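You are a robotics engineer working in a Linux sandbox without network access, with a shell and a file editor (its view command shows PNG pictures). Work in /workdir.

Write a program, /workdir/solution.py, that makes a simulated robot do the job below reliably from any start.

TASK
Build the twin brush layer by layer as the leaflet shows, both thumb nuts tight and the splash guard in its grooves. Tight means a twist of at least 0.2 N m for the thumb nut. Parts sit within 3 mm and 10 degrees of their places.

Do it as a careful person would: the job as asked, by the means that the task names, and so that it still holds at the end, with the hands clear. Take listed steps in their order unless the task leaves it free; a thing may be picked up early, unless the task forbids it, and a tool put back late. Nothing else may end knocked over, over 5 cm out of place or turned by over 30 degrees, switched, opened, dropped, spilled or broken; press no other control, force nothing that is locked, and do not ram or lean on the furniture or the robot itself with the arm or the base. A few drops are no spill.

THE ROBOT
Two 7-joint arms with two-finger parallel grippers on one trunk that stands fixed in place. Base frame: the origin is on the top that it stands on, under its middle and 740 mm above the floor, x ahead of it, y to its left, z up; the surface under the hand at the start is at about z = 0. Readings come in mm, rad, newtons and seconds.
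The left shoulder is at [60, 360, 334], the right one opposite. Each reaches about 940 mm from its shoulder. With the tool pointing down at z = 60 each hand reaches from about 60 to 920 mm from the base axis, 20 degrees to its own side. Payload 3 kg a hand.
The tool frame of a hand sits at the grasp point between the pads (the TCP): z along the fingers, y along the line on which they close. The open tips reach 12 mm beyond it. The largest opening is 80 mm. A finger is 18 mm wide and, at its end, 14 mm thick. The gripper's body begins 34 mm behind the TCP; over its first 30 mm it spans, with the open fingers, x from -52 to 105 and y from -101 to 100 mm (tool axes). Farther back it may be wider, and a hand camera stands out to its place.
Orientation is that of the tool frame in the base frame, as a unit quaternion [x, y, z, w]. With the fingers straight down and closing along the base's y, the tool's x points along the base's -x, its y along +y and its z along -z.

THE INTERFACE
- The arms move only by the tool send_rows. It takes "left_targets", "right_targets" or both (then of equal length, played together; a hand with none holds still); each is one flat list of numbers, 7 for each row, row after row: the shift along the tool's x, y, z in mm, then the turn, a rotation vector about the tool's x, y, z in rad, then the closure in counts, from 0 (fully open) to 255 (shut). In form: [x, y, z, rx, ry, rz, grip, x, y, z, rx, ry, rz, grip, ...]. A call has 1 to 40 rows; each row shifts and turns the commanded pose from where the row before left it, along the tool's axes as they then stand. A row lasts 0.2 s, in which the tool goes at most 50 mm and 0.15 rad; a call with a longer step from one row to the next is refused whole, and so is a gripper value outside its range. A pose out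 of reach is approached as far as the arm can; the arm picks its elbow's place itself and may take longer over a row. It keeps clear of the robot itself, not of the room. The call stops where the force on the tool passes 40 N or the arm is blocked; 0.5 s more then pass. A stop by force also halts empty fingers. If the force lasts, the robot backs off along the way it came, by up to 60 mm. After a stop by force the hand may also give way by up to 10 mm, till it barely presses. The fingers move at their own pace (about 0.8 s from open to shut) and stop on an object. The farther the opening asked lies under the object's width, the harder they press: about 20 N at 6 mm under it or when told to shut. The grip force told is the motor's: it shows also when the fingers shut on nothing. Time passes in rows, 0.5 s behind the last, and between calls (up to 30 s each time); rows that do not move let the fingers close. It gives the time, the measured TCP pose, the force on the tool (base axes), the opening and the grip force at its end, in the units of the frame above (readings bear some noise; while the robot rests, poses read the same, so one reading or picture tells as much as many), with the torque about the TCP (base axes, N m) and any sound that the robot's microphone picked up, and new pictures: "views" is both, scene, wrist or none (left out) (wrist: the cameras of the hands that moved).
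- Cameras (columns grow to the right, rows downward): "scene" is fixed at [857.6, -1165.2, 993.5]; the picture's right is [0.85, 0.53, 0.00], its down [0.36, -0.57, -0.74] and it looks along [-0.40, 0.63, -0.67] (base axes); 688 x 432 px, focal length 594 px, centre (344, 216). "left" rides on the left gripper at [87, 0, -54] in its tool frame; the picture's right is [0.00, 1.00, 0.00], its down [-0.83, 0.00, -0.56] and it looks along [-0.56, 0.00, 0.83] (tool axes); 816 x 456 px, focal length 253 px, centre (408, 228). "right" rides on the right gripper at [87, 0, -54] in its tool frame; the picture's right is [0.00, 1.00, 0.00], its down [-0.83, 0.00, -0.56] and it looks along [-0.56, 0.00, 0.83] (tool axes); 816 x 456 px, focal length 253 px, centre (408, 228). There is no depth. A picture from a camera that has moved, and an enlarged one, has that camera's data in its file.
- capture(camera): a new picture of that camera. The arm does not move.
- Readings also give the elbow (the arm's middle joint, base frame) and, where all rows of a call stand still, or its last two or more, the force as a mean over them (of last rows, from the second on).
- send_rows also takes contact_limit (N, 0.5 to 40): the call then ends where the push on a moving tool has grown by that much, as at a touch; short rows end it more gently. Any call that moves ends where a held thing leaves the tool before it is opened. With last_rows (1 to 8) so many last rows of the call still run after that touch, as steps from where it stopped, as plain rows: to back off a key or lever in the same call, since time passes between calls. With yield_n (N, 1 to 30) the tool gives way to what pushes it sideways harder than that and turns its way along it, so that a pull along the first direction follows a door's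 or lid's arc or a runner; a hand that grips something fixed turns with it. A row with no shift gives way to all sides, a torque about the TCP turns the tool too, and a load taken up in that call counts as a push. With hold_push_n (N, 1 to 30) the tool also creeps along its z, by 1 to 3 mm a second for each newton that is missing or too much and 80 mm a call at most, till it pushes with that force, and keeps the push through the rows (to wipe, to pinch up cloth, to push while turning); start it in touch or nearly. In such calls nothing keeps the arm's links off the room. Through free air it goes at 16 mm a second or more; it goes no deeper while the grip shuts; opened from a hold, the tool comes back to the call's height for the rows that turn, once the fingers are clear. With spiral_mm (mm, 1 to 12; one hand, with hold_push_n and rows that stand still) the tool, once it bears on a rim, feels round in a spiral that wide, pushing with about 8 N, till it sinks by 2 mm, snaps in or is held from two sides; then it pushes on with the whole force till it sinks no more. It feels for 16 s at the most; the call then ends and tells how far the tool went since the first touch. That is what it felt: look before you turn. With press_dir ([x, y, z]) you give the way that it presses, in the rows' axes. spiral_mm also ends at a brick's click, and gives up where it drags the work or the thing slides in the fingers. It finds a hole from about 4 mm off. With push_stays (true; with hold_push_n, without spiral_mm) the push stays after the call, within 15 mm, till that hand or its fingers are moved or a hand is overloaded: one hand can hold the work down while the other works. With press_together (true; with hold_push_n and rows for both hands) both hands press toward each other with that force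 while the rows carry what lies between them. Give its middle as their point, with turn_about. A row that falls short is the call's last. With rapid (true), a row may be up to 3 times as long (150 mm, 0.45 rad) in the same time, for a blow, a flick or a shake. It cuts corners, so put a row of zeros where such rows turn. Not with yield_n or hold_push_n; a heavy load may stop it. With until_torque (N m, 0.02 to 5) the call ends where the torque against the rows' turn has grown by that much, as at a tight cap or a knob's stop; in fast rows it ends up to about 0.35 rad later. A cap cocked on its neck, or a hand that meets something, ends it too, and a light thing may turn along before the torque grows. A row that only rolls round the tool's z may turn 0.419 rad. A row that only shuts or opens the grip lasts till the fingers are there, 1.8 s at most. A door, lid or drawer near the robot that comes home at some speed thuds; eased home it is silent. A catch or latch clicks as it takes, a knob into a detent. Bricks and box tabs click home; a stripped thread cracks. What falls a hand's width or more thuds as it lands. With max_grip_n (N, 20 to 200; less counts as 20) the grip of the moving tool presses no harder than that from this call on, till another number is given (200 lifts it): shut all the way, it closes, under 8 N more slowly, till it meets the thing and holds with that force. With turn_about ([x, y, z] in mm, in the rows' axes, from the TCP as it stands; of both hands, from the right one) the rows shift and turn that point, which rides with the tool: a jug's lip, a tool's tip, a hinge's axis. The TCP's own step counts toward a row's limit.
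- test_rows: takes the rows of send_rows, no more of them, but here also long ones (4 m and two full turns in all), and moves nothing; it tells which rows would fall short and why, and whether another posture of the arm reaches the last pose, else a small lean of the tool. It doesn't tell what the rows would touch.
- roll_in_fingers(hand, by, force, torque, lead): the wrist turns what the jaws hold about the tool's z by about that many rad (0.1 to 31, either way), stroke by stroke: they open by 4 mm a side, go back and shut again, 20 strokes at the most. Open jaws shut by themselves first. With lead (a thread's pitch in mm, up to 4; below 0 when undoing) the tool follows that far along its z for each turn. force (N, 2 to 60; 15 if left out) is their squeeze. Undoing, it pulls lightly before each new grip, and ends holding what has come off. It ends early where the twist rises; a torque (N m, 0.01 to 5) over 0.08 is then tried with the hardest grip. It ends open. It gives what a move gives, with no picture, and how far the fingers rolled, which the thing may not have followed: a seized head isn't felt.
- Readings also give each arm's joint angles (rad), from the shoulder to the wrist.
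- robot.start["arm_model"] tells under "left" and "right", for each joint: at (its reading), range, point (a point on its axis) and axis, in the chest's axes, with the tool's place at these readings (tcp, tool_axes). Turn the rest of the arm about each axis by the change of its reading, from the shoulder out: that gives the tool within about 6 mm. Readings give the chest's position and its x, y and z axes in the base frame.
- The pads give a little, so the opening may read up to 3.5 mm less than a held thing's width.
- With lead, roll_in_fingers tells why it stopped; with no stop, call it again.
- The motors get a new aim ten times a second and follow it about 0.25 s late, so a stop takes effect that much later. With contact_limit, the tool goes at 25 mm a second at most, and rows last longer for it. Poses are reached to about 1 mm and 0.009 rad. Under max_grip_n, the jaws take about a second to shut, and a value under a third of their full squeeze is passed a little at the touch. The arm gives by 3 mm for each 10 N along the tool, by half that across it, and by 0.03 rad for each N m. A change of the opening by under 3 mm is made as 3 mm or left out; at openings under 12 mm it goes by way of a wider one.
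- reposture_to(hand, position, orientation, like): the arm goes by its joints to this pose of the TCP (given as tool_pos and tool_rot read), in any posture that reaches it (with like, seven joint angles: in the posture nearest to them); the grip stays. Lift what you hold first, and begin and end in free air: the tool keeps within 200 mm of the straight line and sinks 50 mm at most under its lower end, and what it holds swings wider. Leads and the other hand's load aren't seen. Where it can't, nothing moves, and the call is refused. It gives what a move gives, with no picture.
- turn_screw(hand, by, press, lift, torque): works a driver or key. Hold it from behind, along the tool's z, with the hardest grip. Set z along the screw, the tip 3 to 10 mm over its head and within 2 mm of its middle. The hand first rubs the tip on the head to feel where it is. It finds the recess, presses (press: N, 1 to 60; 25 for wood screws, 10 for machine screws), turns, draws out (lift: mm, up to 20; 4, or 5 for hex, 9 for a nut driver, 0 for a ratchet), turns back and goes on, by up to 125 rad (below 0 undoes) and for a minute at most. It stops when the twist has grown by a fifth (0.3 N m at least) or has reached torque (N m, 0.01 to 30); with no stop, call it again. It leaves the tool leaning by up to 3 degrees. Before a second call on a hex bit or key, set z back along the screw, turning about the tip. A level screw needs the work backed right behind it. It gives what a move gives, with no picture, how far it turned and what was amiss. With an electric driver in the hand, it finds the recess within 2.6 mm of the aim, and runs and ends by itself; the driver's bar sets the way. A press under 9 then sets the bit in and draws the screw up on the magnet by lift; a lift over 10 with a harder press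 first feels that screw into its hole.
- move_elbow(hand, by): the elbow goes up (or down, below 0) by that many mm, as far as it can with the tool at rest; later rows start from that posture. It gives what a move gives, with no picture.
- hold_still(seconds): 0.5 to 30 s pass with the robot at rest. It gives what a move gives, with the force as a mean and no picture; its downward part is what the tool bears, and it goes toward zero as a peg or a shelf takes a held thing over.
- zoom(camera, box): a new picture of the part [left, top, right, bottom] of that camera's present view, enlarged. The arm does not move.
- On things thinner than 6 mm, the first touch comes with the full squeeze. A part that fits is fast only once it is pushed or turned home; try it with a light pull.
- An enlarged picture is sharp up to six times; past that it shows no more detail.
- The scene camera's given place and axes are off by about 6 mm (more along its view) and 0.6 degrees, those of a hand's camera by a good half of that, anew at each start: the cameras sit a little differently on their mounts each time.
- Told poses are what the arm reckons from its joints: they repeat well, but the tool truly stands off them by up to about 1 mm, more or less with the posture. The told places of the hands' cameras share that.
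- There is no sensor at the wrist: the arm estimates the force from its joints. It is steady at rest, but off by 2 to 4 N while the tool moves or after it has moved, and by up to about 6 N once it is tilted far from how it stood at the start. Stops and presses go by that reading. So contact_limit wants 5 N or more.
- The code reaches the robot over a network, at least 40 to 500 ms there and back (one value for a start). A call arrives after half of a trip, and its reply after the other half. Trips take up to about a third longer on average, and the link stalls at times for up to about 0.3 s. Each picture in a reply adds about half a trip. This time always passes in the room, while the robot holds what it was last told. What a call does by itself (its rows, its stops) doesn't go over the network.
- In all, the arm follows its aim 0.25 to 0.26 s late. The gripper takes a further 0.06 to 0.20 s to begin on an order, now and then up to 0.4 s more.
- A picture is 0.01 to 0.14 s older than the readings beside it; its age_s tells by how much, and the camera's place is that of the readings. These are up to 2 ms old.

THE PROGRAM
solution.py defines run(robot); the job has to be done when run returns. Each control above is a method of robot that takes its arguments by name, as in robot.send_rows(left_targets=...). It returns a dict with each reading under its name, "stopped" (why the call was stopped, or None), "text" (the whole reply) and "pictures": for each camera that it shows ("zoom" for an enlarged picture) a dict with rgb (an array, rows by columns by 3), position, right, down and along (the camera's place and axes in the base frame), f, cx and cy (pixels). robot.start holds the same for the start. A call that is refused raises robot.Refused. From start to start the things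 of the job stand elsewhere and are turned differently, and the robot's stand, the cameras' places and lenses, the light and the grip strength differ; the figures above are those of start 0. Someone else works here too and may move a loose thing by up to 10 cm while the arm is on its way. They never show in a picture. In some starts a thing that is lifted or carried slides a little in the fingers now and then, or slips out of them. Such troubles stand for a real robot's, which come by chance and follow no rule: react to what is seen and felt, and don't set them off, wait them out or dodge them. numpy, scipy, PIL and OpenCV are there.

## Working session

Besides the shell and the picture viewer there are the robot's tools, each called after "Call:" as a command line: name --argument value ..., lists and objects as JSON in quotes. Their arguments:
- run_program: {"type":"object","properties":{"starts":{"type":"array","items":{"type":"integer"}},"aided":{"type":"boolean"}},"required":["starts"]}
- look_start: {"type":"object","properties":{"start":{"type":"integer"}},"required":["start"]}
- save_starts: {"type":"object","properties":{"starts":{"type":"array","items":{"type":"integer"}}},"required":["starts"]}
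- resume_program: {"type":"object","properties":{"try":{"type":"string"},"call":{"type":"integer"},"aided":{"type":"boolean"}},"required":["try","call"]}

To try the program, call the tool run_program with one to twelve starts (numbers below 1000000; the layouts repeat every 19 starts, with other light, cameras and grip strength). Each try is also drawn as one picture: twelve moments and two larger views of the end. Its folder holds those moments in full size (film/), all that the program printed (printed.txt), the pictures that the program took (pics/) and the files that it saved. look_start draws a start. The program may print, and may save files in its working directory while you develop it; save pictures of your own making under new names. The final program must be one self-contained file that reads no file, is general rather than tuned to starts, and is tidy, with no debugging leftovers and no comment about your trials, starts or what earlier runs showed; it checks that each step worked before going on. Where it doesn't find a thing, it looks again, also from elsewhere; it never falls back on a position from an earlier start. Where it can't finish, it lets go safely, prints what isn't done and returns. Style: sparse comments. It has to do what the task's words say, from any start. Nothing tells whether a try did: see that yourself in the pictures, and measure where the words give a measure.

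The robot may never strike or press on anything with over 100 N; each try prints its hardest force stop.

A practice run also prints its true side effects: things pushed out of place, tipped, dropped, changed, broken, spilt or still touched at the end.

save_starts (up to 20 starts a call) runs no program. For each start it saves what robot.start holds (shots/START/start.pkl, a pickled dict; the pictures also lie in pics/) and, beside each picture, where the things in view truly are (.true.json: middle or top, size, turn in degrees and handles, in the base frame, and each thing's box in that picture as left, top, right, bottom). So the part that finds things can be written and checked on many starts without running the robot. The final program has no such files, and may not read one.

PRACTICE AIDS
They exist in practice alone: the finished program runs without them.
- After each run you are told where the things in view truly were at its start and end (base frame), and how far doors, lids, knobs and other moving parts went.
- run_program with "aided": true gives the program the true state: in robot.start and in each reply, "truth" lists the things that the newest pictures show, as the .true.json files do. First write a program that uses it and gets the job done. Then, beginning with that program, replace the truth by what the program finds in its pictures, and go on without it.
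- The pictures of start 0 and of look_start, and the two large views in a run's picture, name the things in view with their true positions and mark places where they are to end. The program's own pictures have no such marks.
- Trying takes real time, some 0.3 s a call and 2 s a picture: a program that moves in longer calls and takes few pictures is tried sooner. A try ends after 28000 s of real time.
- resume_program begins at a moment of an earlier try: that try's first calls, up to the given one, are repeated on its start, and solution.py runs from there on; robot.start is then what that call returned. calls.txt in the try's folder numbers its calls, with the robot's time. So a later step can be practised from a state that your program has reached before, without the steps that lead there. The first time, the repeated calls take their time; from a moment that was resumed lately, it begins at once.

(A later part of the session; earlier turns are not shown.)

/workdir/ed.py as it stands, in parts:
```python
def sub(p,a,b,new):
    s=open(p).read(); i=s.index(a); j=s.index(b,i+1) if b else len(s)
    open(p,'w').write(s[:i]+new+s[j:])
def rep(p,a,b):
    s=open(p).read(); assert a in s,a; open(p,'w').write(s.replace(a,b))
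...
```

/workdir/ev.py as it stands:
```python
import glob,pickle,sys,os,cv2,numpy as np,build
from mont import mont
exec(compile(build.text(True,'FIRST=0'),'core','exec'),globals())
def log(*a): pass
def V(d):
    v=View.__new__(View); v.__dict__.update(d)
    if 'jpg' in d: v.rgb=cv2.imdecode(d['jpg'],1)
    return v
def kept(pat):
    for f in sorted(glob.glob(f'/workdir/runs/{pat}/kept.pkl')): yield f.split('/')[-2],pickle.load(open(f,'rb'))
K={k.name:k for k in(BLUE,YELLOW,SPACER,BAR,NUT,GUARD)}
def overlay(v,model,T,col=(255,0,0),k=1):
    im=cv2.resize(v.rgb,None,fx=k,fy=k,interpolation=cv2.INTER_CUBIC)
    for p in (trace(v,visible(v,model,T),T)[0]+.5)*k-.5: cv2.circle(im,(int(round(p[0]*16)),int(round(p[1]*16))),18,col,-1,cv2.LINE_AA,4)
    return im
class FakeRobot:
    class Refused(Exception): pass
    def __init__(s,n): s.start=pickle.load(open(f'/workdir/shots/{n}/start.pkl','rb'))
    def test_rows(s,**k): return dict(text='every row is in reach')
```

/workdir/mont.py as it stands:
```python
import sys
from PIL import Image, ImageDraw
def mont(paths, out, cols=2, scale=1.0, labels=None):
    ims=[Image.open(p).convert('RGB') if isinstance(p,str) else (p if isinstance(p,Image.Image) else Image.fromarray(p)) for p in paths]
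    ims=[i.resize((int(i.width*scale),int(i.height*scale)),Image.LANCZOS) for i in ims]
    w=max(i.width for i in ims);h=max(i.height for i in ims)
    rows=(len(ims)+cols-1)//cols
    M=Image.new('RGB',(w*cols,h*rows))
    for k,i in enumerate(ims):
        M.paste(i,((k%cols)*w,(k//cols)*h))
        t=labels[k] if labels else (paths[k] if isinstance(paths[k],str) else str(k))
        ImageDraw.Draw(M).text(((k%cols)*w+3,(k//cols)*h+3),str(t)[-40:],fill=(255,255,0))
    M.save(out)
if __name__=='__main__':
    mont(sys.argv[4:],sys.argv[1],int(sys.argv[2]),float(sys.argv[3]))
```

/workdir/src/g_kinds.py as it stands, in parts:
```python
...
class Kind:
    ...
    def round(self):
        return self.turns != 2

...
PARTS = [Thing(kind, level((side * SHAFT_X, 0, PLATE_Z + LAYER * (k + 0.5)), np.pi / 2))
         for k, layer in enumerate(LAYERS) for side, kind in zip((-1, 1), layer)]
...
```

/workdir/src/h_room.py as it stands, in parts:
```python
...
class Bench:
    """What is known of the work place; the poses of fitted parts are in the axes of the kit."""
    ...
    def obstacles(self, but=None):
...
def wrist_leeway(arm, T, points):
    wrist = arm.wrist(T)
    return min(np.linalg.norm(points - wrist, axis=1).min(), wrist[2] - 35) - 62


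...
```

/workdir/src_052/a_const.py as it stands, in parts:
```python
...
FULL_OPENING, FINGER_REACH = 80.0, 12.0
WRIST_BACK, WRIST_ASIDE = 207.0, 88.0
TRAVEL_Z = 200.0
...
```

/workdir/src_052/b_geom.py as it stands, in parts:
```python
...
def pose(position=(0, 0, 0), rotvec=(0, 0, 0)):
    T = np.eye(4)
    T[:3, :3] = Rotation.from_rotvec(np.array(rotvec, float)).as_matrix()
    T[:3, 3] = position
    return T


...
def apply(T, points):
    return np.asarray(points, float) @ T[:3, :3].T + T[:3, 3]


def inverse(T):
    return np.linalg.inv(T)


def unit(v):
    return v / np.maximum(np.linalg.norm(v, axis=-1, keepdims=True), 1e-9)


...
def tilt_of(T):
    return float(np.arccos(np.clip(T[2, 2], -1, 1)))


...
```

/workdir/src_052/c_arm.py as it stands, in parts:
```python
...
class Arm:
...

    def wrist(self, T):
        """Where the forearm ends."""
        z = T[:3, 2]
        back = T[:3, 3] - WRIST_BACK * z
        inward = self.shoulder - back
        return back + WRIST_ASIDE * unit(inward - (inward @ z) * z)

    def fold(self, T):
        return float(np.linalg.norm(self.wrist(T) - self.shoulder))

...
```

```bash
cd /workdir; cut -c1-150 runs/054_start54/log.txt | grep -v -E "^   stage|regrip|stroke|^CALL|REPOST|^guard|splash guard|^survey|^base"
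```

```text
examine thumb nut 0.77 [786.6 -542.9 10.7] 179.15
examine thumb nut 0.75 [786.9 -542.5 10.4] 179.72
grasp [786.9 -542.5 19.1] roll 55.04 tilt 35.20 rel -145.00 fold 666.36 room 3.42
gripped 25.00 [21.9]
in hand thumb nut 0.70 [-6.3 0.0 6.8] change [-0.5 0.0 -0.2] [0.0 -0.6 0.0]
put down [498.1 -502.0 9.0] [0.3 -0.5 0.7] [0.6 -1.2 1.6]
examine thumb nut 0.86 [498.5 -517.2 21.4] 60.34
ANOMALY call 36 send_rows t 791.70 [496.6, -470.9, 82.7] [1.248, 0.85, -1.107, 2.569, 0.606, 0.302, -1.88] the right forearm leant on something, up to
NOT ARRIVED [[496.0, -460.0, 76.0]] [496.6 -470.9 82.7] [1.2 0.8 -1.1 2.6 0.6 0.3 -1.9] the right forearm leant on something, up to 35 N / hardest pre
TROUBLE Trouble('the right arm did not get where it was sent') 791.70
ANOMALY call 37 send_rows t 793.50 [496.2, -470.5, 199.7] [1.595, 0.824, -1.573, 2.606, 0.468, 0.571, -1.925] the right forearm leant on something, up
examine thumb nut 0.84 [498.4 -517.2 21.5] 60.34
examine thumb nut 0.77 [498.3 -516.6 22.1] 61.17
grasp [497.9 -507.8 27.0] roll 66.40 tilt 45.17 rel -16.00 fold 376.36 room 2.56
gripped 25.10 [21.8]
in hand thumb nut 0.82 [3.1 -0.0 10.4] change [-0.2 -0.0 0.5] [0.8 -0.6 -0.2]
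put down [498.1 -502.0 9.0] [0.3 -0.5 -0.6] [0.5 0.4 0.7]
examine thumb nut 0.82 [498.7 -503.3 18.9] 0.00
grasp [498.7 -503.3 26.9] roll -1.08 tilt 0.00 rel -0.00 fold 386.65 room 5.00
gripped 25.40 [21.6]
ANOMALY call 94 send_rows t 870.70 [684.0, -394.3, 189.9] [1.367, 1.717, -1.375, 2.379, -0.038, -0.489, 1.805] the right forearm leant on something, u
ANOMALY call 95 send_rows t 871.70 [684.1, -393.1, 189.7] [1.368, 1.716, -1.377, 2.379, -0.044, -0.485, 1.799] the right forearm leant on something, u
DROP 0 81.17 [684.1 -393.1 189.7] call 95
ANOMALY call 96 send_rows t 874.80 [685.4, -391.3, 218.7] [0.218, 0.372, -0.291, 1.885, 0.138, 0.909, 0.408] the right forearm leant on something, up 
TROUBLE Trouble('dropped') 874.80
examine thumb nut 0.77 [667.5 -384.3 18.9] 179.07
examine thumb nut 0.70 [667.2 -384.0 19.3] 178.80
grasp [667.1 -383.2 26.1] roll 61.13 tilt 45.85 rel -135.00 fold 523.45 room 2.17
gripped 25.20 [21.7]
in hand thumb nut 0.70 [-4.6 0.1 5.6] change [-0.1 0.1 -0.4] [0.0 -0.9 0.0]
put down [498.1 -502.0 9.0] [-0.3 -0.3 0.4] [-0.2 0.0 0.1]
examine thumb nut 0.16 [478.7 -516.7 17.7] 0.00
TROUBLE Trouble('the thumb nut is no longer where it was seen') 923.50
examine thumb nut 0.83 [484.2 -531.9 11.8] 62.24
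grasp [477.3 -538.6 16.8] roll 22.35 tilt 17.24 rel 45.00 fold 368.14 room 4.42
gripped 25.30 [22.1]
in hand thumb nut 0.77 [-8.6 0.1 6.9] change [-0.7 0.1 -0.3] [-0.9 -0.7 -0.9]
put down [498.1 -502.0 9.0] [0.2 0.0 0.0] [-0.3 -3.3 1.6]
examine thumb nut 0.80 [499.2 -501.0 19.0] 0.00
grasp [499.2 -501.0 27.0] roll 31.75 tilt 0.00 rel 0.00 fold 386.47 room 5.00
gripped 25.40 [21.8]
in hand thumb nut 0.77 [-0.2 0.0 7.7] change [0.0 0.0 0.2] [0.0 -0.1 0.0]
HELD 0.77 0.06
ANOMALY call 187 send_rows t 988.50 [662.8, -395.7, 139.7] [-1.321, 0.995, 1.189, 2.328, -2.859, 0.885, 2.072] heard: thud / hardest press of base, tr
DROP 1 66.30 [662.8 -395.7 139.7] call 187
TROUBLE Trouble('dropped') 991.60
examine thumb nut 0.74 [727.0 -409.3 19.4] 179.20
examine thumb nut 0.73 [726.9 -409.2 19.1] 179.13
grasp [726.5 -408.5 25.9] roll 82.17 tilt 45.73 rel -135.00 fold 538.67 room 2.18
gripped 25.30 [22.2]
in hand thumb nut 0.71 [-3.7 -0.0 5.5] change [-0.3 -0.0 -0.4] [0.3 -1.0 0.3]
put down [498.1 -502.0 9.0] [0.2 0.1 0.5] [1.8 -0.6 1.9]
examine thumb nut 0.17 [484.0 -520.0 33.5] 90.23
TROUBLE Trouble('the thumb nut is no longer where it was seen') 1044.50
examine thumb nut 0.78 [486.0 -533.4 11.8] 62.97
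grasp [479.2 -540.3 16.7] roll 23.80 tilt 17.97 rel 45.00 fold 371.35 room 4.09
gripped 25.10 [22.0]
in hand thumb nut 0.80 [-7.1 0.1 6.7] change [0.3 0.1 -1.0] [-0.3 -1.7 -0.3]
put down [498.1 -502.0 9.0] [-0.4 0.2 -0.1] [0.5 -1.7 0.2]
examine thumb nut 0.78 [498.3 -500.7 19.0] 0.00
grasp [498.3 -500.7 27.0] roll 31.70 tilt 0.00 rel -0.00 fold 385.54 room 5.00
gripped 25.30 [21.4]
NOT ARRIVED [[498.0, -501.0, 97.0]] [498.1 -501.1 97.4] [0.7 0.4 -0.9 2.5 0.7 0.5 -1.8] hardest press of base, trunk or arm so far: 44 N / stops so fa
TROUBLE Trouble('the thumb nut left the fingers') 1098.60
examine thumb nut 0.85 [494.3 -499.3 18.7] 0.00
grasp [494.3 -499.3 26.7] roll 24.95 tilt 0.00 rel -0.00 fold 381.53 room 5.00
gripped 25.10 [22.2]
in hand thumb nut 0.77 [-0.5 -0.0 9.4] change [-0.5 -0.0 -0.1] [0.1 -0.3 0.0]
HELD 0.77 -0.10
ANOMALY call 312 send_rows t 1149.10 [668.4, -463.2, 201.2] [-1.473, 0.998, 1.311, 2.379, -2.861, 1.087, 2.073] heard: thud / hardest press of base, t
DROP 2 75.20 [668.4 -463.2 201.2] call 312
TROUBLE Trouble('dropped') 1152.30
examine thumb nut 0.83 [693.1 -475.1 18.9] 0.00
grasp [693.1 -475.1 26.9] roll 32.13 tilt 0.00 rel 0.00 fold 564.46 room 5.00
gripped 25.20 [21.9]
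NOT ARRIVED [[693.0, -475.0, 97.0]] [693.3 -474.8 97.0] [0.1 0.6 -0.3 1.8 0.2 0.7 -1.5] hardest press of base, trunk or arm so far: 44 N / stops so fa
TROUBLE Trouble('the thumb nut left the fingers') 1192.70
examine thumb nut 0.76 [716.5 -480.7 23.6] 89.53
examine thumb nut 0.82 [716.9 -480.2 22.6] 89.57
grasp [725.7 -482.0 25.0] roll 133.84 tilt 17.57 rel 72.00 fold 660.89 room 5.00
gripped 25.00 [21.5]
in hand thumb nut 0.80 [-7.2 0.1 5.2] change [0.5 0.1 1.1] [-0.2 0.5 -0.6]
put down [498.1 -502.0 9.0] [-0.1 -0.3 0.6] [0.1 -2.4 0.6]
examine thumb nut 0.75 [493.3 -499.6 18.0] 0.00
grasp [493.3 -499.6 26.0] roll 120.96 tilt 0.00 rel -0.00 fold 380.91 room 5.00
gripped 25.20 [21.7]
in hand thumb nut 0.80 [0.2 0.0 7.6] change [-0.1 0.0 -0.3] [-0.0 0.4 0.0]
HELD 0.80 -0.19
DROP 3 53.41 [590.7 -473.9 100.2] call 396
TROUBLE Trouble('dropped') 1268.10
examine thumb nut 0.77 [564.6 -464.7 18.7] 178.82
examine thumb nut 0.55 [564.9 -465.0 19.3] 177.54
examine thumb nut 0.69 [564.5 -464.6 18.9] 179.07
grasp [564.7 -465.4 25.7] roll -113.42 tilt 45.91 rel -135.00 fold 524.19 room 2.12
gripped 25.20 [22.2]
in hand thumb nut 0.76 [-3.9 0.0 5.6] change [-0.5 0.0 0.5] [-0.2 -1.2 -0.2]
ANOMALY call 439 send_rows t 1325.80 [497.7, -498.2, 45.8] [0.864, 0.693, -0.883, 2.538, 0.4, 0.18, 1.278] the right forearm leant on something, up to
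put down [498.1 -502.0 9.0] [-0.3 -2.1 18.3] [0.1 -3.0 -0.2]
examine thumb nut 0.79 [496.5 -481.2 18.5] 0.00
grasp [496.5 -481.2 26.5] roll -111.73 tilt 0.00 rel -0.00 fold 378.62 room 5.00
gripped 25.40 [21.8]
in hand thumb nut 0.82 [-0.2 0.0 7.8] change [0.2 0.0 -0.1] [0.1 0.5 -0.0]
HELD 0.82 0.10
ANOMALY call 455 send_rows t 1345.80 [640.5, -491.0, 201.8] [1.377, 1.724, -1.396, 2.4, 2.857, 0.853, -1.216] heard: thud / hardest press of base, tru
DROP 4 82.36 [640.5 -491.0 201.8] call 455
TROUBLE Trouble('dropped') 1348.80
examine thumb nut 0.82 [705.2 -508.6 18.8] 178.99
examine thumb nut 0.65 [705.4 -508.8 19.2] 178.93
grasp [705.8 -508.1 26.0] roll 31.47 tilt 45.90 rel -135.00 fold 645.82 room 2.14
gripped 25.20 [22.1]
in hand thumb nut 0.69 [-5.2 0.0 5.4] change [-0.6 0.0 -0.5] [0.6 -1.3 0.6]
put down [498.1 -502.0 9.0] [-0.4 0.2 0.4] [2.5 0.1 1.3]
examine thumb nut 0.21 [484.9 -512.0 18.3] 65.92
TROUBLE Trouble('the thumb nut is no longer where it was seen') 1401.50
examine thumb nut 0.74 [448.5 -546.2 9.8] 179.01
examine thumb nut 0.75 [448.8 -545.9 9.3] 179.83
grasp [448.9 -545.9 18.0] roll 40.63 tilt 35.14 rel -145.00 fold 391.41 room 3.22
gripped 25.00 [22.3]
NOT ARRIVED [[466.0, -517.0, 77.0]] [464.7 -516.9 76.7] [1.0 0.7 -1.1 2.5 0.2 0.6 -1.3] hardest press of base, trunk or arm so far: 44 N / stops so fa
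TROUBLE Trouble('the thumb nut left the fingers') 1440.70
examine thumb nut 0.79 [451.0 -536.8 9.8] 179.03
examine thumb nut 0.73 [451.3 -536.7 9.2] 179.90
grasp [451.3 -536.6 17.9] roll 35.95 tilt 35.10 rel -145.00 fold 397.87 room 3.20
gripped 25.00 [21.8]
in hand thumb nut 0.75 [-4.8 0.0 6.8] change [-0.4 0.0 -0.4] [-0.2 -0.5 -0.2]
put down [498.1 -502.0 9.0] [0.2 -0.6 0.4] [1.0 -0.1 0.7]
examine thumb nut 0.82 [494.4 -518.0 21.8] 59.80
examine thumb nut 0.78 [494.6 -517.8 22.4] 60.73
grasp [497.3 -509.5 27.3] roll 45.67 tilt 44.73 rel -16.00 fold 420.70 room 2.73
ANOMALY call 580 send_rows t 1499.80 [515.0, -465.8, 70.6] [1.063, 0.801, -1.009, 2.363, -0.058, 0.632, -1.096] the right forearm leant on something, 
NOT ARRIVED [[513.0, -463.0, 77.0], [506.0, -484.0, 54.0]] [515.0 -465.8 70.6] [1.1 0.8 -1.0 2.4 -0.1 0.6 -1.1] the right forearm leant on something, 
TROUBLE Trouble('the right arm did not get where it was sent') 1499.80
ANOMALY call 581 send_rows t 1501.80 [513.8, -466.0, 199.4] [1.386, 0.585, -1.403, 2.393, -0.208, 0.869, -1.154] the right forearm leant on something,
examine thumb nut 0.78 [494.4 -518.0 21.5] 59.68
examine thumb nut 0.84 [494.5 -517.9 22.5] 60.67
grasp [497.5 -508.8 27.9] roll 45.57 tilt 25.67 rel -35.00 fold 397.94 room 5.00
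gripped 25.40 [22.4]
in hand thumb nut 0.85 [6.1 -0.0 9.8] change [-0.7 -0.0 0.8] [-0.0 -0.6 0.0]
put down [498.1 -502.0 9.0] [-0.1 -0.1 -0.5] [1.7 -0.3 1.3]
examine thumb nut 0.85 [497.8 -503.7 18.6] 0.00
grasp [497.8 -503.7 26.6] roll 51.52 tilt 0.00 rel 0.00 fold 386.05 room 5.00
gripped 25.60 [22.2]
in hand thumb nut 0.78 [0.4 -0.0 8.3] change [-0.2 -0.0 0.1] [-0.1 0.0 0.0]
HELD 0.78 -0.32
DROP 5 51.82 [664.5 -461.5 97.8] call 635
TROUBLE Trouble('dropped') 1570.00
examine thumb nut 0.83 [642.3 -452.9 18.6] 179.18
examine thumb nut 0.58 [642.4 -452.8 19.1] 177.89
examine thumb nut 0.79 [642.4 -452.7 18.0] 179.26
grasp [642.7 -454.4 25.7] roll -113.72 tilt 45.72 rel -135.00 fold 592.66 room 2.16
gripped 25.00 [21.9]
in hand thumb nut 0.79 [-4.3 0.0 6.1] change [0.6 0.0 -0.7] [-0.1 -1.8 -0.1]
ANOMALY call 676 send_rows t 1622.80 [498.2, -497.9, 39.2] [0.881, 0.74, -0.871, 2.515, 0.557, 0.192, 1.164] the right forearm leant on something, up 
put down [498.1 -502.0 9.0] [0.2 -2.4 11.4] [1.4 -2.1 0.7]
ANOMALY call 677 send_rows t 1623.80 [498.2, -498.0, 39.2] [0.881, 0.74, -0.871, 2.515, 0.559, 0.192, 1.164] the right forearm leant on something, up 
examine thumb nut 0.81 [496.6 -493.2 21.5] 59.93
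examine thumb nut 0.80 [496.2 -493.5 22.3] 60.49
grasp [495.6 -502.2 27.3] roll -120.53 tilt 44.49 rel -16.00 fold 450.99 room 2.79
gripped 25.30 [22.3]
in hand thumb nut 0.84 [2.8 -0.0 9.5] change [-0.1 -0.0 0.0] [-0.3 -0.1 0.1]
put down [498.1 -502.0 9.0] [-0.1 -0.3 0.6] [1.0 -1.1 1.1]
examine thumb nut 0.81 [497.8 -502.3 18.6] 0.00
grasp [497.8 -502.3 26.6] roll -121.08 tilt 0.00 rel -0.00 fold 385.69 room 5.00
gripped 25.40 [22.3]
in hand thumb nut 0.82 [-0.6 0.0 7.2] change [-0.7 0.0 -0.1] [0.1 0.1 -0.0]
HELD 0.82 -0.25
ANOMALY call 711 send_rows t 1662.10 [595.7, -482.7, 128.8] [-0.445, 0.328, 0.147, 2.505, 2.854, 0.995, -3.1] heard: thud / hardest press of base, tru
DROP 6 74.76 [595.7 -482.7 128.8] call 711
TROUBLE Trouble('dropped') 1666.20
examine thumb nut 0.78 [607.0 -483.9 22.7] 60.75
examine thumb nut 0.83 [606.1 -482.7 20.8] 60.21
grasp [597.5 -482.3 25.8] roll 145.73 tilt 44.21 rel -16.00 fold 407.60 room 2.56
gripped 25.40 [22.2]
in hand thumb nut 0.85 [3.8 0.1 8.8] change [0.4 0.1 -0.0] [-0.1 0.5 0.0]
put down [498.1 -502.0 9.0] [-0.1 -0.4 -0.1] [0.6 -1.8 -1.0]
examine thumb nut 0.75 [498.0 -502.1 17.7] 0.00
grasp [498.0 -502.1 25.7] roll 116.45 tilt 0.00 rel 0.00 fold 386.04 room 5.00
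gripped 25.40 [21.8]
in hand thumb nut 0.78 [0.2 0.0 7.6] change [0.4 0.0 -0.4] [-0.3 0.1 0.0]
HELD 0.78 -0.18
DROP 7 62.94 [633.1 -535.7 134.0] call 764
TROUBLE Trouble('dropped') 1739.60
examine thumb nut 0.80 [641.6 -538.9 22.4] 60.62
examine thumb nut 0.80 [641.2 -538.4 21.3] 60.43
grasp [632.7 -536.2 26.3] roll 137.86 tilt 44.43 rel -16.00 fold 449.71 room 2.61
gripped 25.30 [22.3]
in hand thumb nut 0.83 [3.5 0.0 10.3] change [0.3 0.0 0.3] [0.6 0.2 -0.2]
put down [498.1 -502.0 9.0] [0.4 -0.0 -0.1] [0.2 -1.2 -0.5]
examine thumb nut 0.76 [498.1 -501.9 17.9] 0.00
grasp [498.1 -501.9 25.9] roll 119.25 tilt 0.00 rel -0.00 fold 385.98 room 5.00
gripped 25.20 [22.3]
in hand thumb nut 0.78 [-0.0 0.0 7.5] change [0.4 0.0 -0.1] [-0.0 0.3 -0.0]
HELD 0.78 -0.00
DROP 8 55.52 [688.7 -418.8 101.9] call 820
TROUBLE Trouble('dropped') 1818.20
examine thumb nut 0.78 [659.5 -421.2 19.0] 178.76
examine thumb nut 0.65 [659.3 -421.1 18.8] 178.20
examine thumb nut 0.73 [659.2 -421.1 18.8] 179.15
grasp [658.4 -420.7 25.7] roll 114.79 tilt 45.83 rel -135.00 fold 450.95 room 2.14
gripped 25.00 [21.8]
in hand thumb nut 0.66 [-4.2 0.1 5.9] change [-0.5 0.1 0.2] [-0.1 -0.6 -0.1]
put down [498.1 -502.0 9.0] [0.4 0.0 0.2] [-0.9 1.6 2.5]
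examine thumb nut 0.78 [505.8 -511.1 21.7] 59.72
examine thumb nut 0.84 [505.6 -511.3 22.0] 60.47
grasp [498.3 -506.6 26.9] roll 120.92 tilt 44.47 rel -16.00 fold 332.67 room 2.73
gripped 25.00 [22.2]
NOT ARRIVED [[464.0, -485.0, 218.0], [498.0, -502.0, 69.0]] [464.2 -485.0 216.9] [-0.6 -0.2 0.2 2.7 -2.3 0.1 -0.7] hardest press of base, trunk or arm
TROUBLE Trouble('the thumb nut left the fingers') 1886.90
examine thumb nut 0.84 [459.9 -490.1 22.4] 60.26
examine thumb nut 0.79 [460.0 -490.0 22.1] 60.53
grasp [468.7 -491.1 27.1] roll -34.47 tilt 44.53 rel -16.00 fold 518.73 room 2.74
gripped 25.00 [21.4]
in hand thumb nut 0.82 [2.6 0.0 10.1] change [0.1 0.0 0.5] [-0.2 -0.0 0.1]
put down [498.1 -502.0 9.0] [0.2 0.1 0.3] [1.7 -0.8 1.0]
examine thumb nut 0.78 [498.2 -501.8 18.7] 0.00
grasp [498.2 -501.8 26.7] roll -35.44 tilt 0.00 rel 0.00 fold 385.88 room 5.00
gripped 25.20 [22.7]
in hand thumb nut 0.78 [-0.2 -0.0 7.7] change [-0.2 -0.0 -0.1] [0.1 0.1 0.0]
HELD 0.78 0.24
DROP 9 51.35 [636.7 -440.1 97.2] call 929
TROUBLE Trouble('dropped') 1953.00
examine thumb nut 0.80 [610.7 -445.8 19.0] 179.02
examine thumb nut 0.58 [610.3 -445.8 19.0] 178.05
examine thumb nut 0.69 [610.4 -445.6 19.3] 179.43
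grasp [610.5 -446.0 25.8] roll -114.73 tilt 45.48 rel -135.00 fold 559.91 room 2.24
gripped 25.00 [22.0]
in hand thumb nut 0.72 [-4.8 0.0 4.9] change [0.2 0.0 -0.1] [-0.2 -0.9 -0.2]
put down [498.1 -502.0 9.0] [-0.0 -0.4 1.0] [0.0 -2.8 2.5]
examine thumb nut 0.37 [497.6 -485.4 20.4] 50.37
TROUBLE Trouble('the thumb nut is no longer where it was seen') 2008.60
examine thumb nut 0.78 [497.4 -479.3 19.0] 0.00
grasp [497.4 -479.3 27.0] roll 37.34 tilt 0.00 rel -0.00 fold 378.85 room 5.00
gripped 25.30 [21.7]
in hand thumb nut 0.76 [0.6 -0.0 7.7] change [-0.4 -0.0 0.0] [0.4 0.1 -0.0]
HELD 0.76 -0.10
ANOMALY call 1010 send_rows t 2060.50 [687.4, -428.7, 153.4] [-1.258, 1.155, 1.216, 2.318, -2.854, 1.391, 2.073] heard: thud / hardest press of base, 
DROP 10 75.72 [687.4 -428.7 153.4] call 1010
TROUBLE Trouble('dropped') 2063.90
examine thumb nut 0.83 [697.0 -434.7 22.5] 60.68
examine thumb nut 0.75 [697.1 -433.8 23.2] 60.78
grasp [689.7 -429.1 28.1] roll 109.12 tilt 44.78 rel -16.00 fold 479.99 room 2.88
ANOMALY call 1041 send_rows t 2103.90 [666.6, -415.8, 55.8] [0.843, 1.007, -0.92, 2.267, -0.267, -0.421, -1.873] the right forearm leant on something,
gripped 25.10 [21.8]
in hand thumb nut 0.78 [1.8 -0.1 10.6] change [-0.4 -0.1 1.1] [0.6 0.1 -0.2]
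put down [498.1 -502.0 9.0] [0.4 -0.6 0.4] [1.5 -1.2 1.6]
examine thumb nut 0.82 [499.0 -502.3 18.4] 0.00
grasp [499.0 -502.3 26.4] roll 110.65 tilt 0.00 rel 0.00 fold 386.79 room 5.00
gripped 25.30 [21.4]
in hand thumb nut 0.83 [-0.5 0.0 7.8] change [-0.7 0.0 -0.2] [0.0 0.2 -0.0]
HELD 0.83 -0.00
ANOMALY call 1066 send_rows t 2134.90 [626.0, -355.1, 133.7] [0.052, 0.398, -0.216, 2.426, 2.405, 1.169, -2.854] heard: thud / hardest press of base, 
DROP 11 78.48 [626.0 -355.1 133.7] call 1066
TROUBLE Trouble('dropped') 2138.30
examine thumb nut 0.84 [630.8 -352.9 22.9] 90.14
examine thumb nut 0.70 [630.0 -353.0 23.0] 89.38
grasp [621.1 -358.1 25.4] roll -15.41 tilt 24.38 rel 65.00 fold 432.15 room 3.07
gripped 25.10 [21.6]
in hand thumb nut 0.77 [-8.0 0.1 8.7] change [1.1 0.1 1.9] [-0.4 12.1 -0.9]
put down [498.1 -502.0 9.0] [0.8 -0.3 0.4] [0.0 -2.1 1.5]
examine thumb nut 0.87 [506.1 -502.2 18.6] 0.00
grasp [506.1 -502.2 26.6] roll -24.98 tilt 0.00 rel 0.00 fold 393.31 room 5.00
gripped 25.40 [22.1]
in hand thumb nut 0.82 [-0.4 0.0 7.6] change [-0.2 0.0 -0.1] [-0.1 -0.5 -0.0]
HELD 0.82 -0.23
ANOMALY call 1119 send_rows t 2199.50 [556.9, -465.3, 125.2] [0.386, 0.312, -0.623, 2.635, 2.852, 1.07, -2.885] heard: thud / hardest press of base, t
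DROP 12 72.65 [556.9 -465.3 125.2] call 1119
TROUBLE Trouble('dropped') 2203.50
examine thumb nut 0.84 [592.8 -466.1 22.8] 60.26
examine thumb nut 0.75 [593.2 -465.7 23.0] 60.67
grasp [601.9 -465.8 27.9] roll -34.44 tilt 44.67 rel -16.00 fold 640.09 room 2.87
gripped 25.20 [21.7]
in hand thumb nut 0.81 [1.5 0.0 10.0] change [-0.6 0.0 0.8] [-0.0 -0.1 0.0]
put down [498.1 -502.0 9.0] [-0.4 0.2 0.6] [-0.2 -0.9 2.0]
examine thumb nut 0.79 [497.4 -501.9 18.6] 0.00
grasp [497.4 -501.9 26.6] roll -36.86 tilt 0.00 rel -0.00 fold 385.14 room 5.00
gripped 25.40 [21.8]
NOT ARRIVED [[497.0, -502.0, 97.0]] [497.2 -502.1 96.9] [0.7 0.4 -0.9 2.5 0.6 0.5 -0.6] hardest press of base, trunk or arm so far: 76 N / stops so fa
TROUBLE Trouble('the thumb nut left the fingers') 2259.40
examine thumb nut 0.81 [498.4 -502.3 18.9] 0.00
grasp [498.4 -502.3 26.9] roll 31.97 tilt 0.00 rel -0.00 fold 386.10 room 5.00
gripped 25.20 [21.9]
in hand thumb nut 0.77 [0.2 0.0 8.1] change [0.1 0.0 -0.0] [0.1 0.1 -0.0]
HELD 0.77 0.06
ANOMALY call 1203 send_rows t 2304.50 [581.1, -445.1, 129.5] [0.017, 0.298, -0.237, 2.585, 2.855, 1.084, -2.995] heard: thud / hardest press of base, 
DROP 13 75.82 [581.1 -445.1 129.5] call 1203
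TROUBLE Trouble('dropped') 2308.50
examine thumb nut 0.85 [605.5 -445.6 18.9] 0.00
grasp [605.5 -445.6 26.9] roll 28.42 tilt 0.00 rel 0.00 fold 474.79 room 5.00
gripped 25.10 [21.6]
in hand thumb nut 0.80 [-0.9 -0.0 8.1] change [-0.9 -0.0 0.5] [0.2 -0.3 -0.0]
HELD 0.80 -0.10
in hand thumb nut 0.78 [-1.0 0.0 8.1] change [-1.0 0.0 0.5] [0.2 -0.3 0.0]
put down [498.1 -502.0 9.0] [0.1 -0.3 0.3] [0.2 -1.4 1.4]
```

```bash
cd /workdir; cat > s2.py <<'E'
from ev import *
np.set_printoptions(precision=0,suppress=True,linewidth=200)
st=FakeRobot(0).start; m=st['arm_model']['right']
for k in m: print(k,np.round(m[k],2).tolist())
def fk(q):
    T=pose(st['chest position']); out=[]
    for qi,at,p,a in zip(q,m['at'],m['point'],m['axis']):
        out.append(apply(T,p)); T=T@pose(p)@pose(rotvec=np.array(a)*(qi-at))@pose(-np.array(p))
    ax=np.array(m['tool_axes']).T
    W=pose(m['tcp']); W[:3,:3]=ax
    return np.array(out),T@W
S=pickle.load(open('runs/052_start54/states.pkl','rb'))[-1]; B=S['base']
arm=Arm(FakeRobot(0),'right',{'readings':st})
for q in ([1.248, 0.85, -1.107, 2.569, 0.606, 0.302, -1.88],[0.864, 0.693, -0.883, 2.538, 0.4, 0.18, 1.278],[1.063, 0.801, -1.009, 2.363, -0.058, 0.632, -1.096],[0.881, 0.74, -0.871, 2.515, 0.557, 0.192, 1.164],[0.843, 1.007, -0.92, 2.267, -0.267, -0.421, -1.873],[1.595, 0.824, -1.573, 2.606, 0.468, 0.571, -1.925]):
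    P,T=fk(q); k=lambda p: apply(inverse(B),p)
    print('elbow',k(P[3]),'j5',k(P[4]),'j6',k(P[5]),'j7',k(P[6]),'wrist est',k(arm.wrist(T)),'tcp',k(T[:3,3]),T[:3,3],'shoulder',k(P[0]))
E
python3 s2.py
```

```text
at [-0.17, -0.82, -0.03, 2.71, -0.02, 1.26, -0.18]
range [[-2.86, 2.86], [-1.73, 1.73], [-2.86, 2.86], [0.1, 3.04], [-2.86, 2.86], [-0.58, 3.12], [-3.65, 2.08]]
point [[60.0, -360.0, 0.0], [60.0, -360.0, 0.0], [-168.7, -321.1, 214.6], [-114.0, -333.2, 275.1], [269.8, -406.8, 236.0], [269.8, -406.8, 236.0], [356.2, -422.7, 128.9]]
axis [[0.0, 0.0, 1.0], [0.17, 0.99, 0.0], [-0.72, 0.12, 0.68], [0.19, 0.98, 0.03], [0.94, -0.17, -0.31], [0.18, 0.98, 0.0], [-0.0, 0.0, -1.0]]Traceback (most recent call last):
  File "/workdir/s2.py", line 4, in <module>
    for k in m: print(k,np.round(m[k],2).tolist())
                        ~~~~~~~~^^^^^^^^
    return _wrapfunc(a, 'round', decimals=decimals, out=out)
    return _wrapit(obj, method, *args, **kwds)
    result = getattr(arr, method)(*args, **kwds)
numpy._core._exceptions._UFuncOutputCastingError: Cannot cast ufunc 'multiply' output from dtype('float64') to dtype('bool') with casting rule 'same_kind'
```

View /workdir/runs/054_start54/film.png

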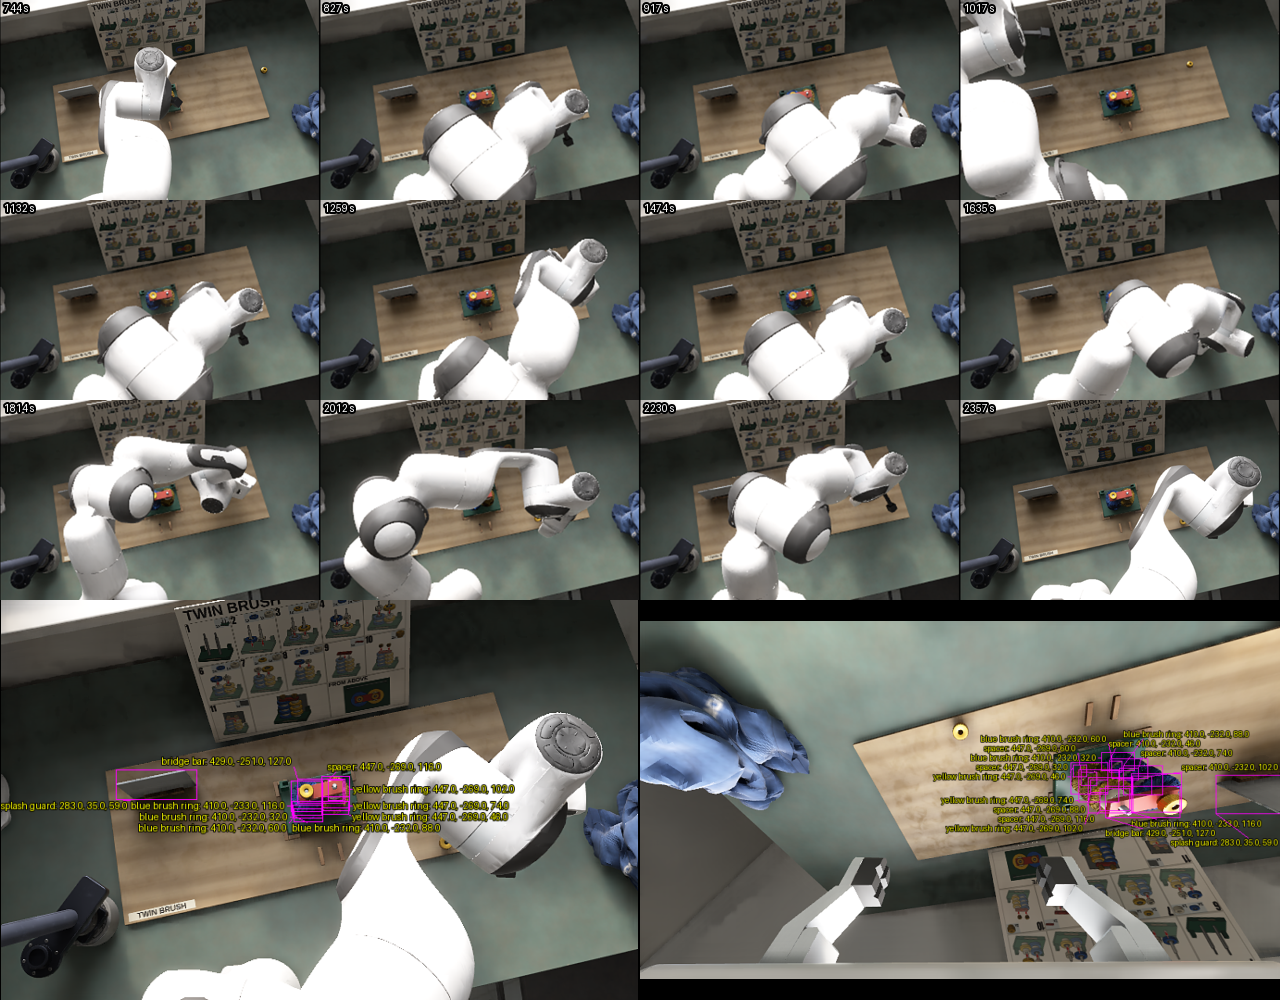

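```bash
cd /workdir; sed -i '/^for k in m: print/d' s2.py; sed -i 's/^def fk(q):/print({k:m[k] for k in m if k not in ("at","range","point","axis")})\ndef fk(q):/' s2.py; python3 s2.py; grep -h "leant" runs/0{23,33,35,5[0-2]}_*/log.txt | cut -c1-200
```

```text
{'slides': [False, False, False, False, False, False, False], 'tcp': [356.2, -422.4, 28.9], 'tool_axes': [[-1.0, 0.003, 0.0006], [0.003, 1.0, 0.0031], [-0.0006, 0.0031, -1.0]]}
elbow [-233.  -71.  515.] j5 [ 45. -73. 238.] j6 [ 45. -73. 238.] j7 [164. -68. 167.] wrist est [ 65. -98. 259.] tcp [ 205. -105.   83.] [ 497. -470.   83.] shoulder [-181. -338.  334.]
elbow [-138.  -92.  544.] j5 [  85. -105.  220.] j6 [  85. -105.  220.] j7 [194. -94. 135.] wrist est [  99. -124.  232.] tcp [ 224. -124.   45.] [ 497. -498.   45.] shoulder [-181. -338.  334.]
elbow [-186.  -72.  522.] j5 [ 90. -25. 247.] j6 [ 90. -25. 247.] j7 [181. -28. 142.] wrist est [ 87. -24. 244.] tcp [214. -89.  70.] [ 515. -466.   70.] shoulder [-181. -338.  334.]
elbow [-144.  -81.  531.] j5 [ 82. -96. 211.] j6 [ 82. -96. 211.] j7 [194. -93. 129.] wrist est [ 100. -124.  226.] tcp [ 225. -123.   39.] [ 498. -498.   39.] shoulder [-181. -338.  334.]
elbow [-134.  -41.  460.] j5 [144. -65. 185.] j6 [144. -65. 185.] j7 [217.  38. 127.] wrist est [125. -58. 168.] tcp [285.  54.  56.] [ 666. -416.   56.] shoulder [-181. -338.  334.]
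elbow [-293. -119.  549.] j5 [ 44. -70. 353.] j6 [ 44. -70. 353.] j7 [163. -69. 283.] wrist est [ 57. -91. 369.] tcp [ 204. -105.  200.] [ 496. -470.  200.] shoulder [-181. -338.  334.]
```

```bash
cd /workdir; cat > s2.py <<'E'
from ev import *
import re
np.set_printoptions(precision=0,suppress=True,linewidth=200)
st=FakeRobot(0).start; m=st['arm_model']['right']
def fk(q):
    T=pose(st['chest position']); out=[]; A=[]
    for qi,at,p,a in zip(q,m['at'],m['point'],m['axis']):
        out.append(apply(T,p)); A.append(T[:3,:3]@a); T=T@pose(p)@pose(rotvec=np.array(a)*(qi-at))@pose(-np.array(p))
    W=pose(m['tcp']); W[:3,:3]=np.array(m['tool_axes']).T
    return np.array(out),np.array(A),T@W
S=pickle.load(open('runs/052_start54/states.pkl','rb'))[-1]; B=S['base']
bench=Bench(B,[],list(PARTS[:16]),[],[]); pts=bench.obstacles()
arm=Arm(FakeRobot(0),'right',{'readings':st})
if __name__=='__main__':
  for q in ([1.248, 0.85, -1.107, 2.569, 0.606, 0.302, -1.88],[0.864, 0.693, -0.883, 2.538, 0.4, 0.18, 1.278],[1.063, 0.801, -1.009, 2.363, -0.058, 0.632, -1.096],[0.881, 0.74, -0.871, 2.515, 0.557, 0.192, 1.164],[0.843, 1.007, -0.92, 2.267, -0.267, -0.421, -1.873],[1.367, 1.717, -1.375, 2.379, -0.038, -0.489, 1.805]):
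    P,A,T=fk(q); k=lambda p: apply(inverse(B),p)
    line_=P[5]+np.outer(np.arange(0,131,10),A[5]); d=np.linalg.norm(line_[:,None]-pts,axis=2)
    j=d[9].argmin(); r=pts[j]-P[5]
    z=T[:3,2]; w=arm.wrist(T); side=unit(np.cross(z,w-arm.shoulder))
    print('bulge',k(line_[9]),'nearest',k(pts[j]),'along j6',(r@A[5]).round(),'along forearm',(r@A[4]).round(),'third',(r@np.cross(A[4],A[5])).round(),d.min(1)[::3],'est side',np.degrees(np.arccos(side@A[5])).round(), k(w+90*side),k(w-90*side), 'tilt',180-np.degrees(tilt_of(T)).round(), wrist_leeway(arm,T,pts).round())
E
python3 s2.py
```

```text
bulge [ 15.  -1. 192.] nearest [ 22.  -0. 146.] along j6 112.0 along forearm 38.0 third -15.0 [116.  89.  65.  47.  37.] est side 155.0 [ 125. -144.  308.] [  5. -52. 209.] tilt 33.0 90.0
bulge [ 48. -32. 183.] nearest [ 29.  -3. 146.] along j6 137.0 along forearm 17.0 third -10.0 [135. 106.  79.  51.  26.] est side 163.0 [ 157. -181.  271.] [ 41. -67. 193.] tilt 26.0 98.0
bulge [ 27.   7. 191.] nearest [ 26.   4. 146.] along j6 117.0 along forearm 34.0 third -12.0 [120.  92.  66.  45.  33.] est side 178.0 [148. -59. 301.] [ 27.  11. 188.] tilt 44.0 54.0
bulge [ 54. -18. 175.] nearest [ 29.  -3. 146.] along j6 123.0 along forearm 9.0 third -24.0 [121.  93.  67.  42.  24.] est side 156.0 [ 158. -181.  265.] [ 42. -67. 187.] tilt 26.0 95.0
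bulge [ 79. -53. 124.] nearest [ 45. -22. 109.] along j6 129.0 along forearm -18.0 third 22.0 [126.  99.  74.  48.  29.] est side 163.0 [188. -96. 220.] [ 62. -20. 116.] tilt 45.0 39.0
bulge [ 97. -71. 155.] nearest [ 42. -13. 132.] along j6 102.0 along forearm -67.0 third 49.0 [131. 110.  93.  84.  78.] est side 177.0 [115. -29. 325.] [ 96. -69. 150.] tilt 81.0 66.0
```

```bash
cd /workdir; cat sim_all.py | head -70; grep -h "^grasp" runs/0{35,52}_*/log.txt | awk '{for(i=1;i<=NF;i++) if($i=="tilt") print int($(i+1)/10)*10}' | sort -n | uniq -c
```

```text
from plan_all import *
from multiprocessing import Pool
def one(n):
    J=layout(n); o=[]
    def follow(*g,**k): J.arm.aim=g[-1]; J.arm.shared['readings']={**J.arm.shared['readings'],'right_tool_pos':g[-1][:3,3],'right_tool_rot':Rotation.from_matrix(g[-1][:3,:3]).as_quat(),'stopped':None}; return True
    def grip(w): J.arm.width=w; J.arm.shared['readings']={**J.arm.shared['readings'],'right_opening':w+12 if not J.held else w}
    J.follow=follow; J.arm.move=follow; J.arm.grip=grip; J.examine=lambda *a:None; J.check_hold=lambda:None; J.in_hand=lambda k,H:(H,1)
    J.survey=lambda k:J.bench.loose.append(Thing(k,level(free_spots(J.bench,k,J.arm)[0]+k.half[2]*UP)))
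    def lg(*a):
        if a[0]=='BLOCKER': o.append('BLK '+a[1][:3])
        if a[0]=='grasp' and (abs(a[7])>17 or a[11]<1.8): o.append('(%d,%d)l%d t%d r%.1f'%(*a[1][:2],a[7],a[5],a[11]))
    import ev; ev.log=lg
    follow(J.hub)
    try:
        J.make_room()
        for kind,seat,fit in J.steps():
            J.fetch(kind)
            ez=TIP_Z+kind.half[2]+8
            if kind is GUARD: t,w=J.plan_fitting(seat,106,seat[2,3]+6)
            elif kind is NUT: t,w=J.plan_fitting(raised_to(seat,152),160,160)
            else: t,w=J.plan_fitting(seat,ez,max(seat[2,3],SHOULDER_Z+1))
            follow(raised_to(w[-1],200)); J.held=None; J.bench.fitted.append(Thing(kind,seat))
    except Trouble as e: o.append('FAIL %s'%e)
    return '%d %s'%(n,'; '.join(o))
if __name__=='__main__':
    with Pool(os.cpu_count()) as p:
        for r in p.imap(one,map(int,sys.argv[1:]) if sys.argv[1:] else range(19)): print(r,flush=True)
    397 0
     60 10
     46 20
     22 30
      2 40
```

```bash
cd /workdir; cat plan_all.py; cat > s.py <<'E'
from ed import *
sub(A,'''    def wrist(self, T):''','''    def fold(self, T):''','''    def wrist(self, T, around=0.0, radius=WRIST_ASIDE):
        """Where the forearm ends, or another point at its height round the hand's axis."""
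        z = T[:3, 2]
        back = T[:3, 3] - WRIST_BACK * z
        inward = self.shoulder - back
        inward = unit(inward - (inward @ z) * z)
        return back + radius * (np.cos(around) * inward + np.sin(around) * np.cross(z, inward))

''')
rep(R,'''    wrist = arm.wrist(T)
    return min(np.linalg.norm(points - wrist, axis=1).min(), wrist[2] - 35) - 62
''','''    """The forearm reaches the wrist from one side; just where depends on the elbow."""
    joints = np.array([arm.wrist(T)] + [arm.wrist(T, around, FOREARM_ASIDE) for around in (0.4, 0.85, 1.3)])
    return min(np.linalg.norm(points - joints[:, None], axis=2).min(), joints[:, 2].min() - 20) - 58
''')
rep(K,"WRIST_BACK, WRIST_ASIDE = 207.0, 88.0","WRIST_BACK, WRIST_ASIDE, FOREARM_ASIDE = 207.0, 88.0, 133.0")
E
cat ed.py; python3 s.py; sed -n 55,75p src/c_arm.py; cat >> s2.py <<'E'
    print('      ',[k(arm.wrist(T,a,133)) for a in (0.4,0.85,1.3)])
E
python3 s2.py | cut -c1-20,150-300
```

```text
from ev import *
import json,time
def layout(n):
    J=Job(FakeRobot(n)); T={}
    for f in glob.glob(f'shots/{n}/pics/*.true.json'):
        j=json.load(open(f))
        for t in (j if isinstance(j,list) else j['things']): T[tuple(t['centre'])]=t
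    B=J.bench.base=level(np.array((427.8,-251,0))-35*(n==1)*np.array([1,1,0]),-np.pi/4)
    for t in T.values():
        k=K.get(t['name'].replace(' brush',''))
        if not k: continue
        c=np.array(t['centre']); l=apply(inverse(B),c); P=level(c,np.radians(t['yaw']))
        if t['tilt']>3:
            out=min([(420-l[0],(1,0,0)),(l[0]+420,(-1,0,0)),(170-l[1],(0,1,0)),(l[1]+150,(0,-1,0))],key=lambda x:abs(x[0]))[1]
            P=pose(c,np.cross(UP,B[:3,:3]@out)*np.radians(t['tilt']))@level((0,0,0),np.radians(t['yaw']))
        J.bench.loose.append(Thing(k,P))
    if not any(t.kind is GUARD for t in J.bench.loose): J.bench.loose.append(Thing(GUARD,B@level((-305,100,59))))
    return J
if __name__=='__main__':
  for n in range(19):
    J=layout(n); o=[]
    J.bench.fitted=list(PARTS[:12]); loose=J.bench.loose
    for t in list(loose):
        J.bench.loose=[t]+[x for x in loose if x.kind is GUARD and x is not t]
        J.arm.aim=J.hub; g=grasps(J.arm,t,J.bench); pl=J.plan_grasp(t)
        J.left.aim=J.left.pose; gl=grasps(J.left,t,J.bench)
        if t.kind is BAR: continue
        if not pl or not pl[0].final or len(g)<25 and t.kind.round:
            lean=lambda G:round(np.degrees(lean_of(inverse(G.pose)@t.pose)))
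            o.append('%s(%d,%d,t%d) R%d:%s L%d:%s'%(t.kind.name[:3],*t.place[:2],np.degrees(tilt_of(t.pose)),len(g),pl and lean(pl[0]),len(gl),gl and lean(gl[0])))
    print(n,len(loose),'; '.join(o),flush=True)
def sub(p,a,b,new):
    s=open(p).read(); i=s.index(a); j=s.index(b,i+1) if b else len(s)
    open(p,'w').write(s[:i]+new+s[j:])
def rep(p,a,b):
    s=open(p).read(); assert a in s,a; open(p,'w').write(s.replace(a,b))
M,J,R,G,K,A,E,F,B=['/workdir/src/%s.py'%n for n in 'f_models i_job h_room g_kinds a_const c_arm e_see d_fit b_geom'.split()]
    @property
    def opening(self):
        return float(self.read('opening'))

    def roll(self, T):
        """The hand's turn away from the middle of the wrist's range."""
        return wrap(yaw_and_tilt(T)[0] - np.pi - heading(T[:3, 3] - self.shoulder) - self.easy_roll)

    def wrist(self, T, around=0.0, radius=WRIST_ASIDE):
        """Where the forearm ends, or another point at its height round the hand's axis."""
        z = T[:3, 2]
        back = T[:3, 3] - WRIST_BACK * z
        inward = self.shoulder - back
        inward = unit(inward - (inward @ z) * z)
        return back + radius * (np.cos(around) * inward + np.sin(around) * np.cross(z, inward))

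    def fold(self, T):
        return float(np.linalg.norm(self.wrist(T) - self.shoulder))

    def suits(self, T):
        return abs(self.roll(T)) < 2.8 and 190 < self.fold(T) < 730
bulge [ 15.  -1. 192 308.] [  5. -52. 209.] tilt 33.0 -15.0
       [array([  9.,
bulge [ 48. -32. 183 271.] [ 41. -67. 193.] tilt 26.0 -20.0
       [array([  41.
bulge [ 27.   7. 1911.] [ 27.  11. 188.] tilt 44.0 -20.0
       [array([ 30.,
bulge [ 54. -18. 175265.] [ 42. -67. 187.] tilt 26.0 -23.0
       [array([  42.
bulge [ 79. -53. 1240.] [ 62. -20. 116.] tilt 45.0 -53.0
       [array([ 82.,
bulge [ 97. -71. 1555.] [ 96. -69. 150.] tilt 81.0 -28.0
       [array([109.,
```

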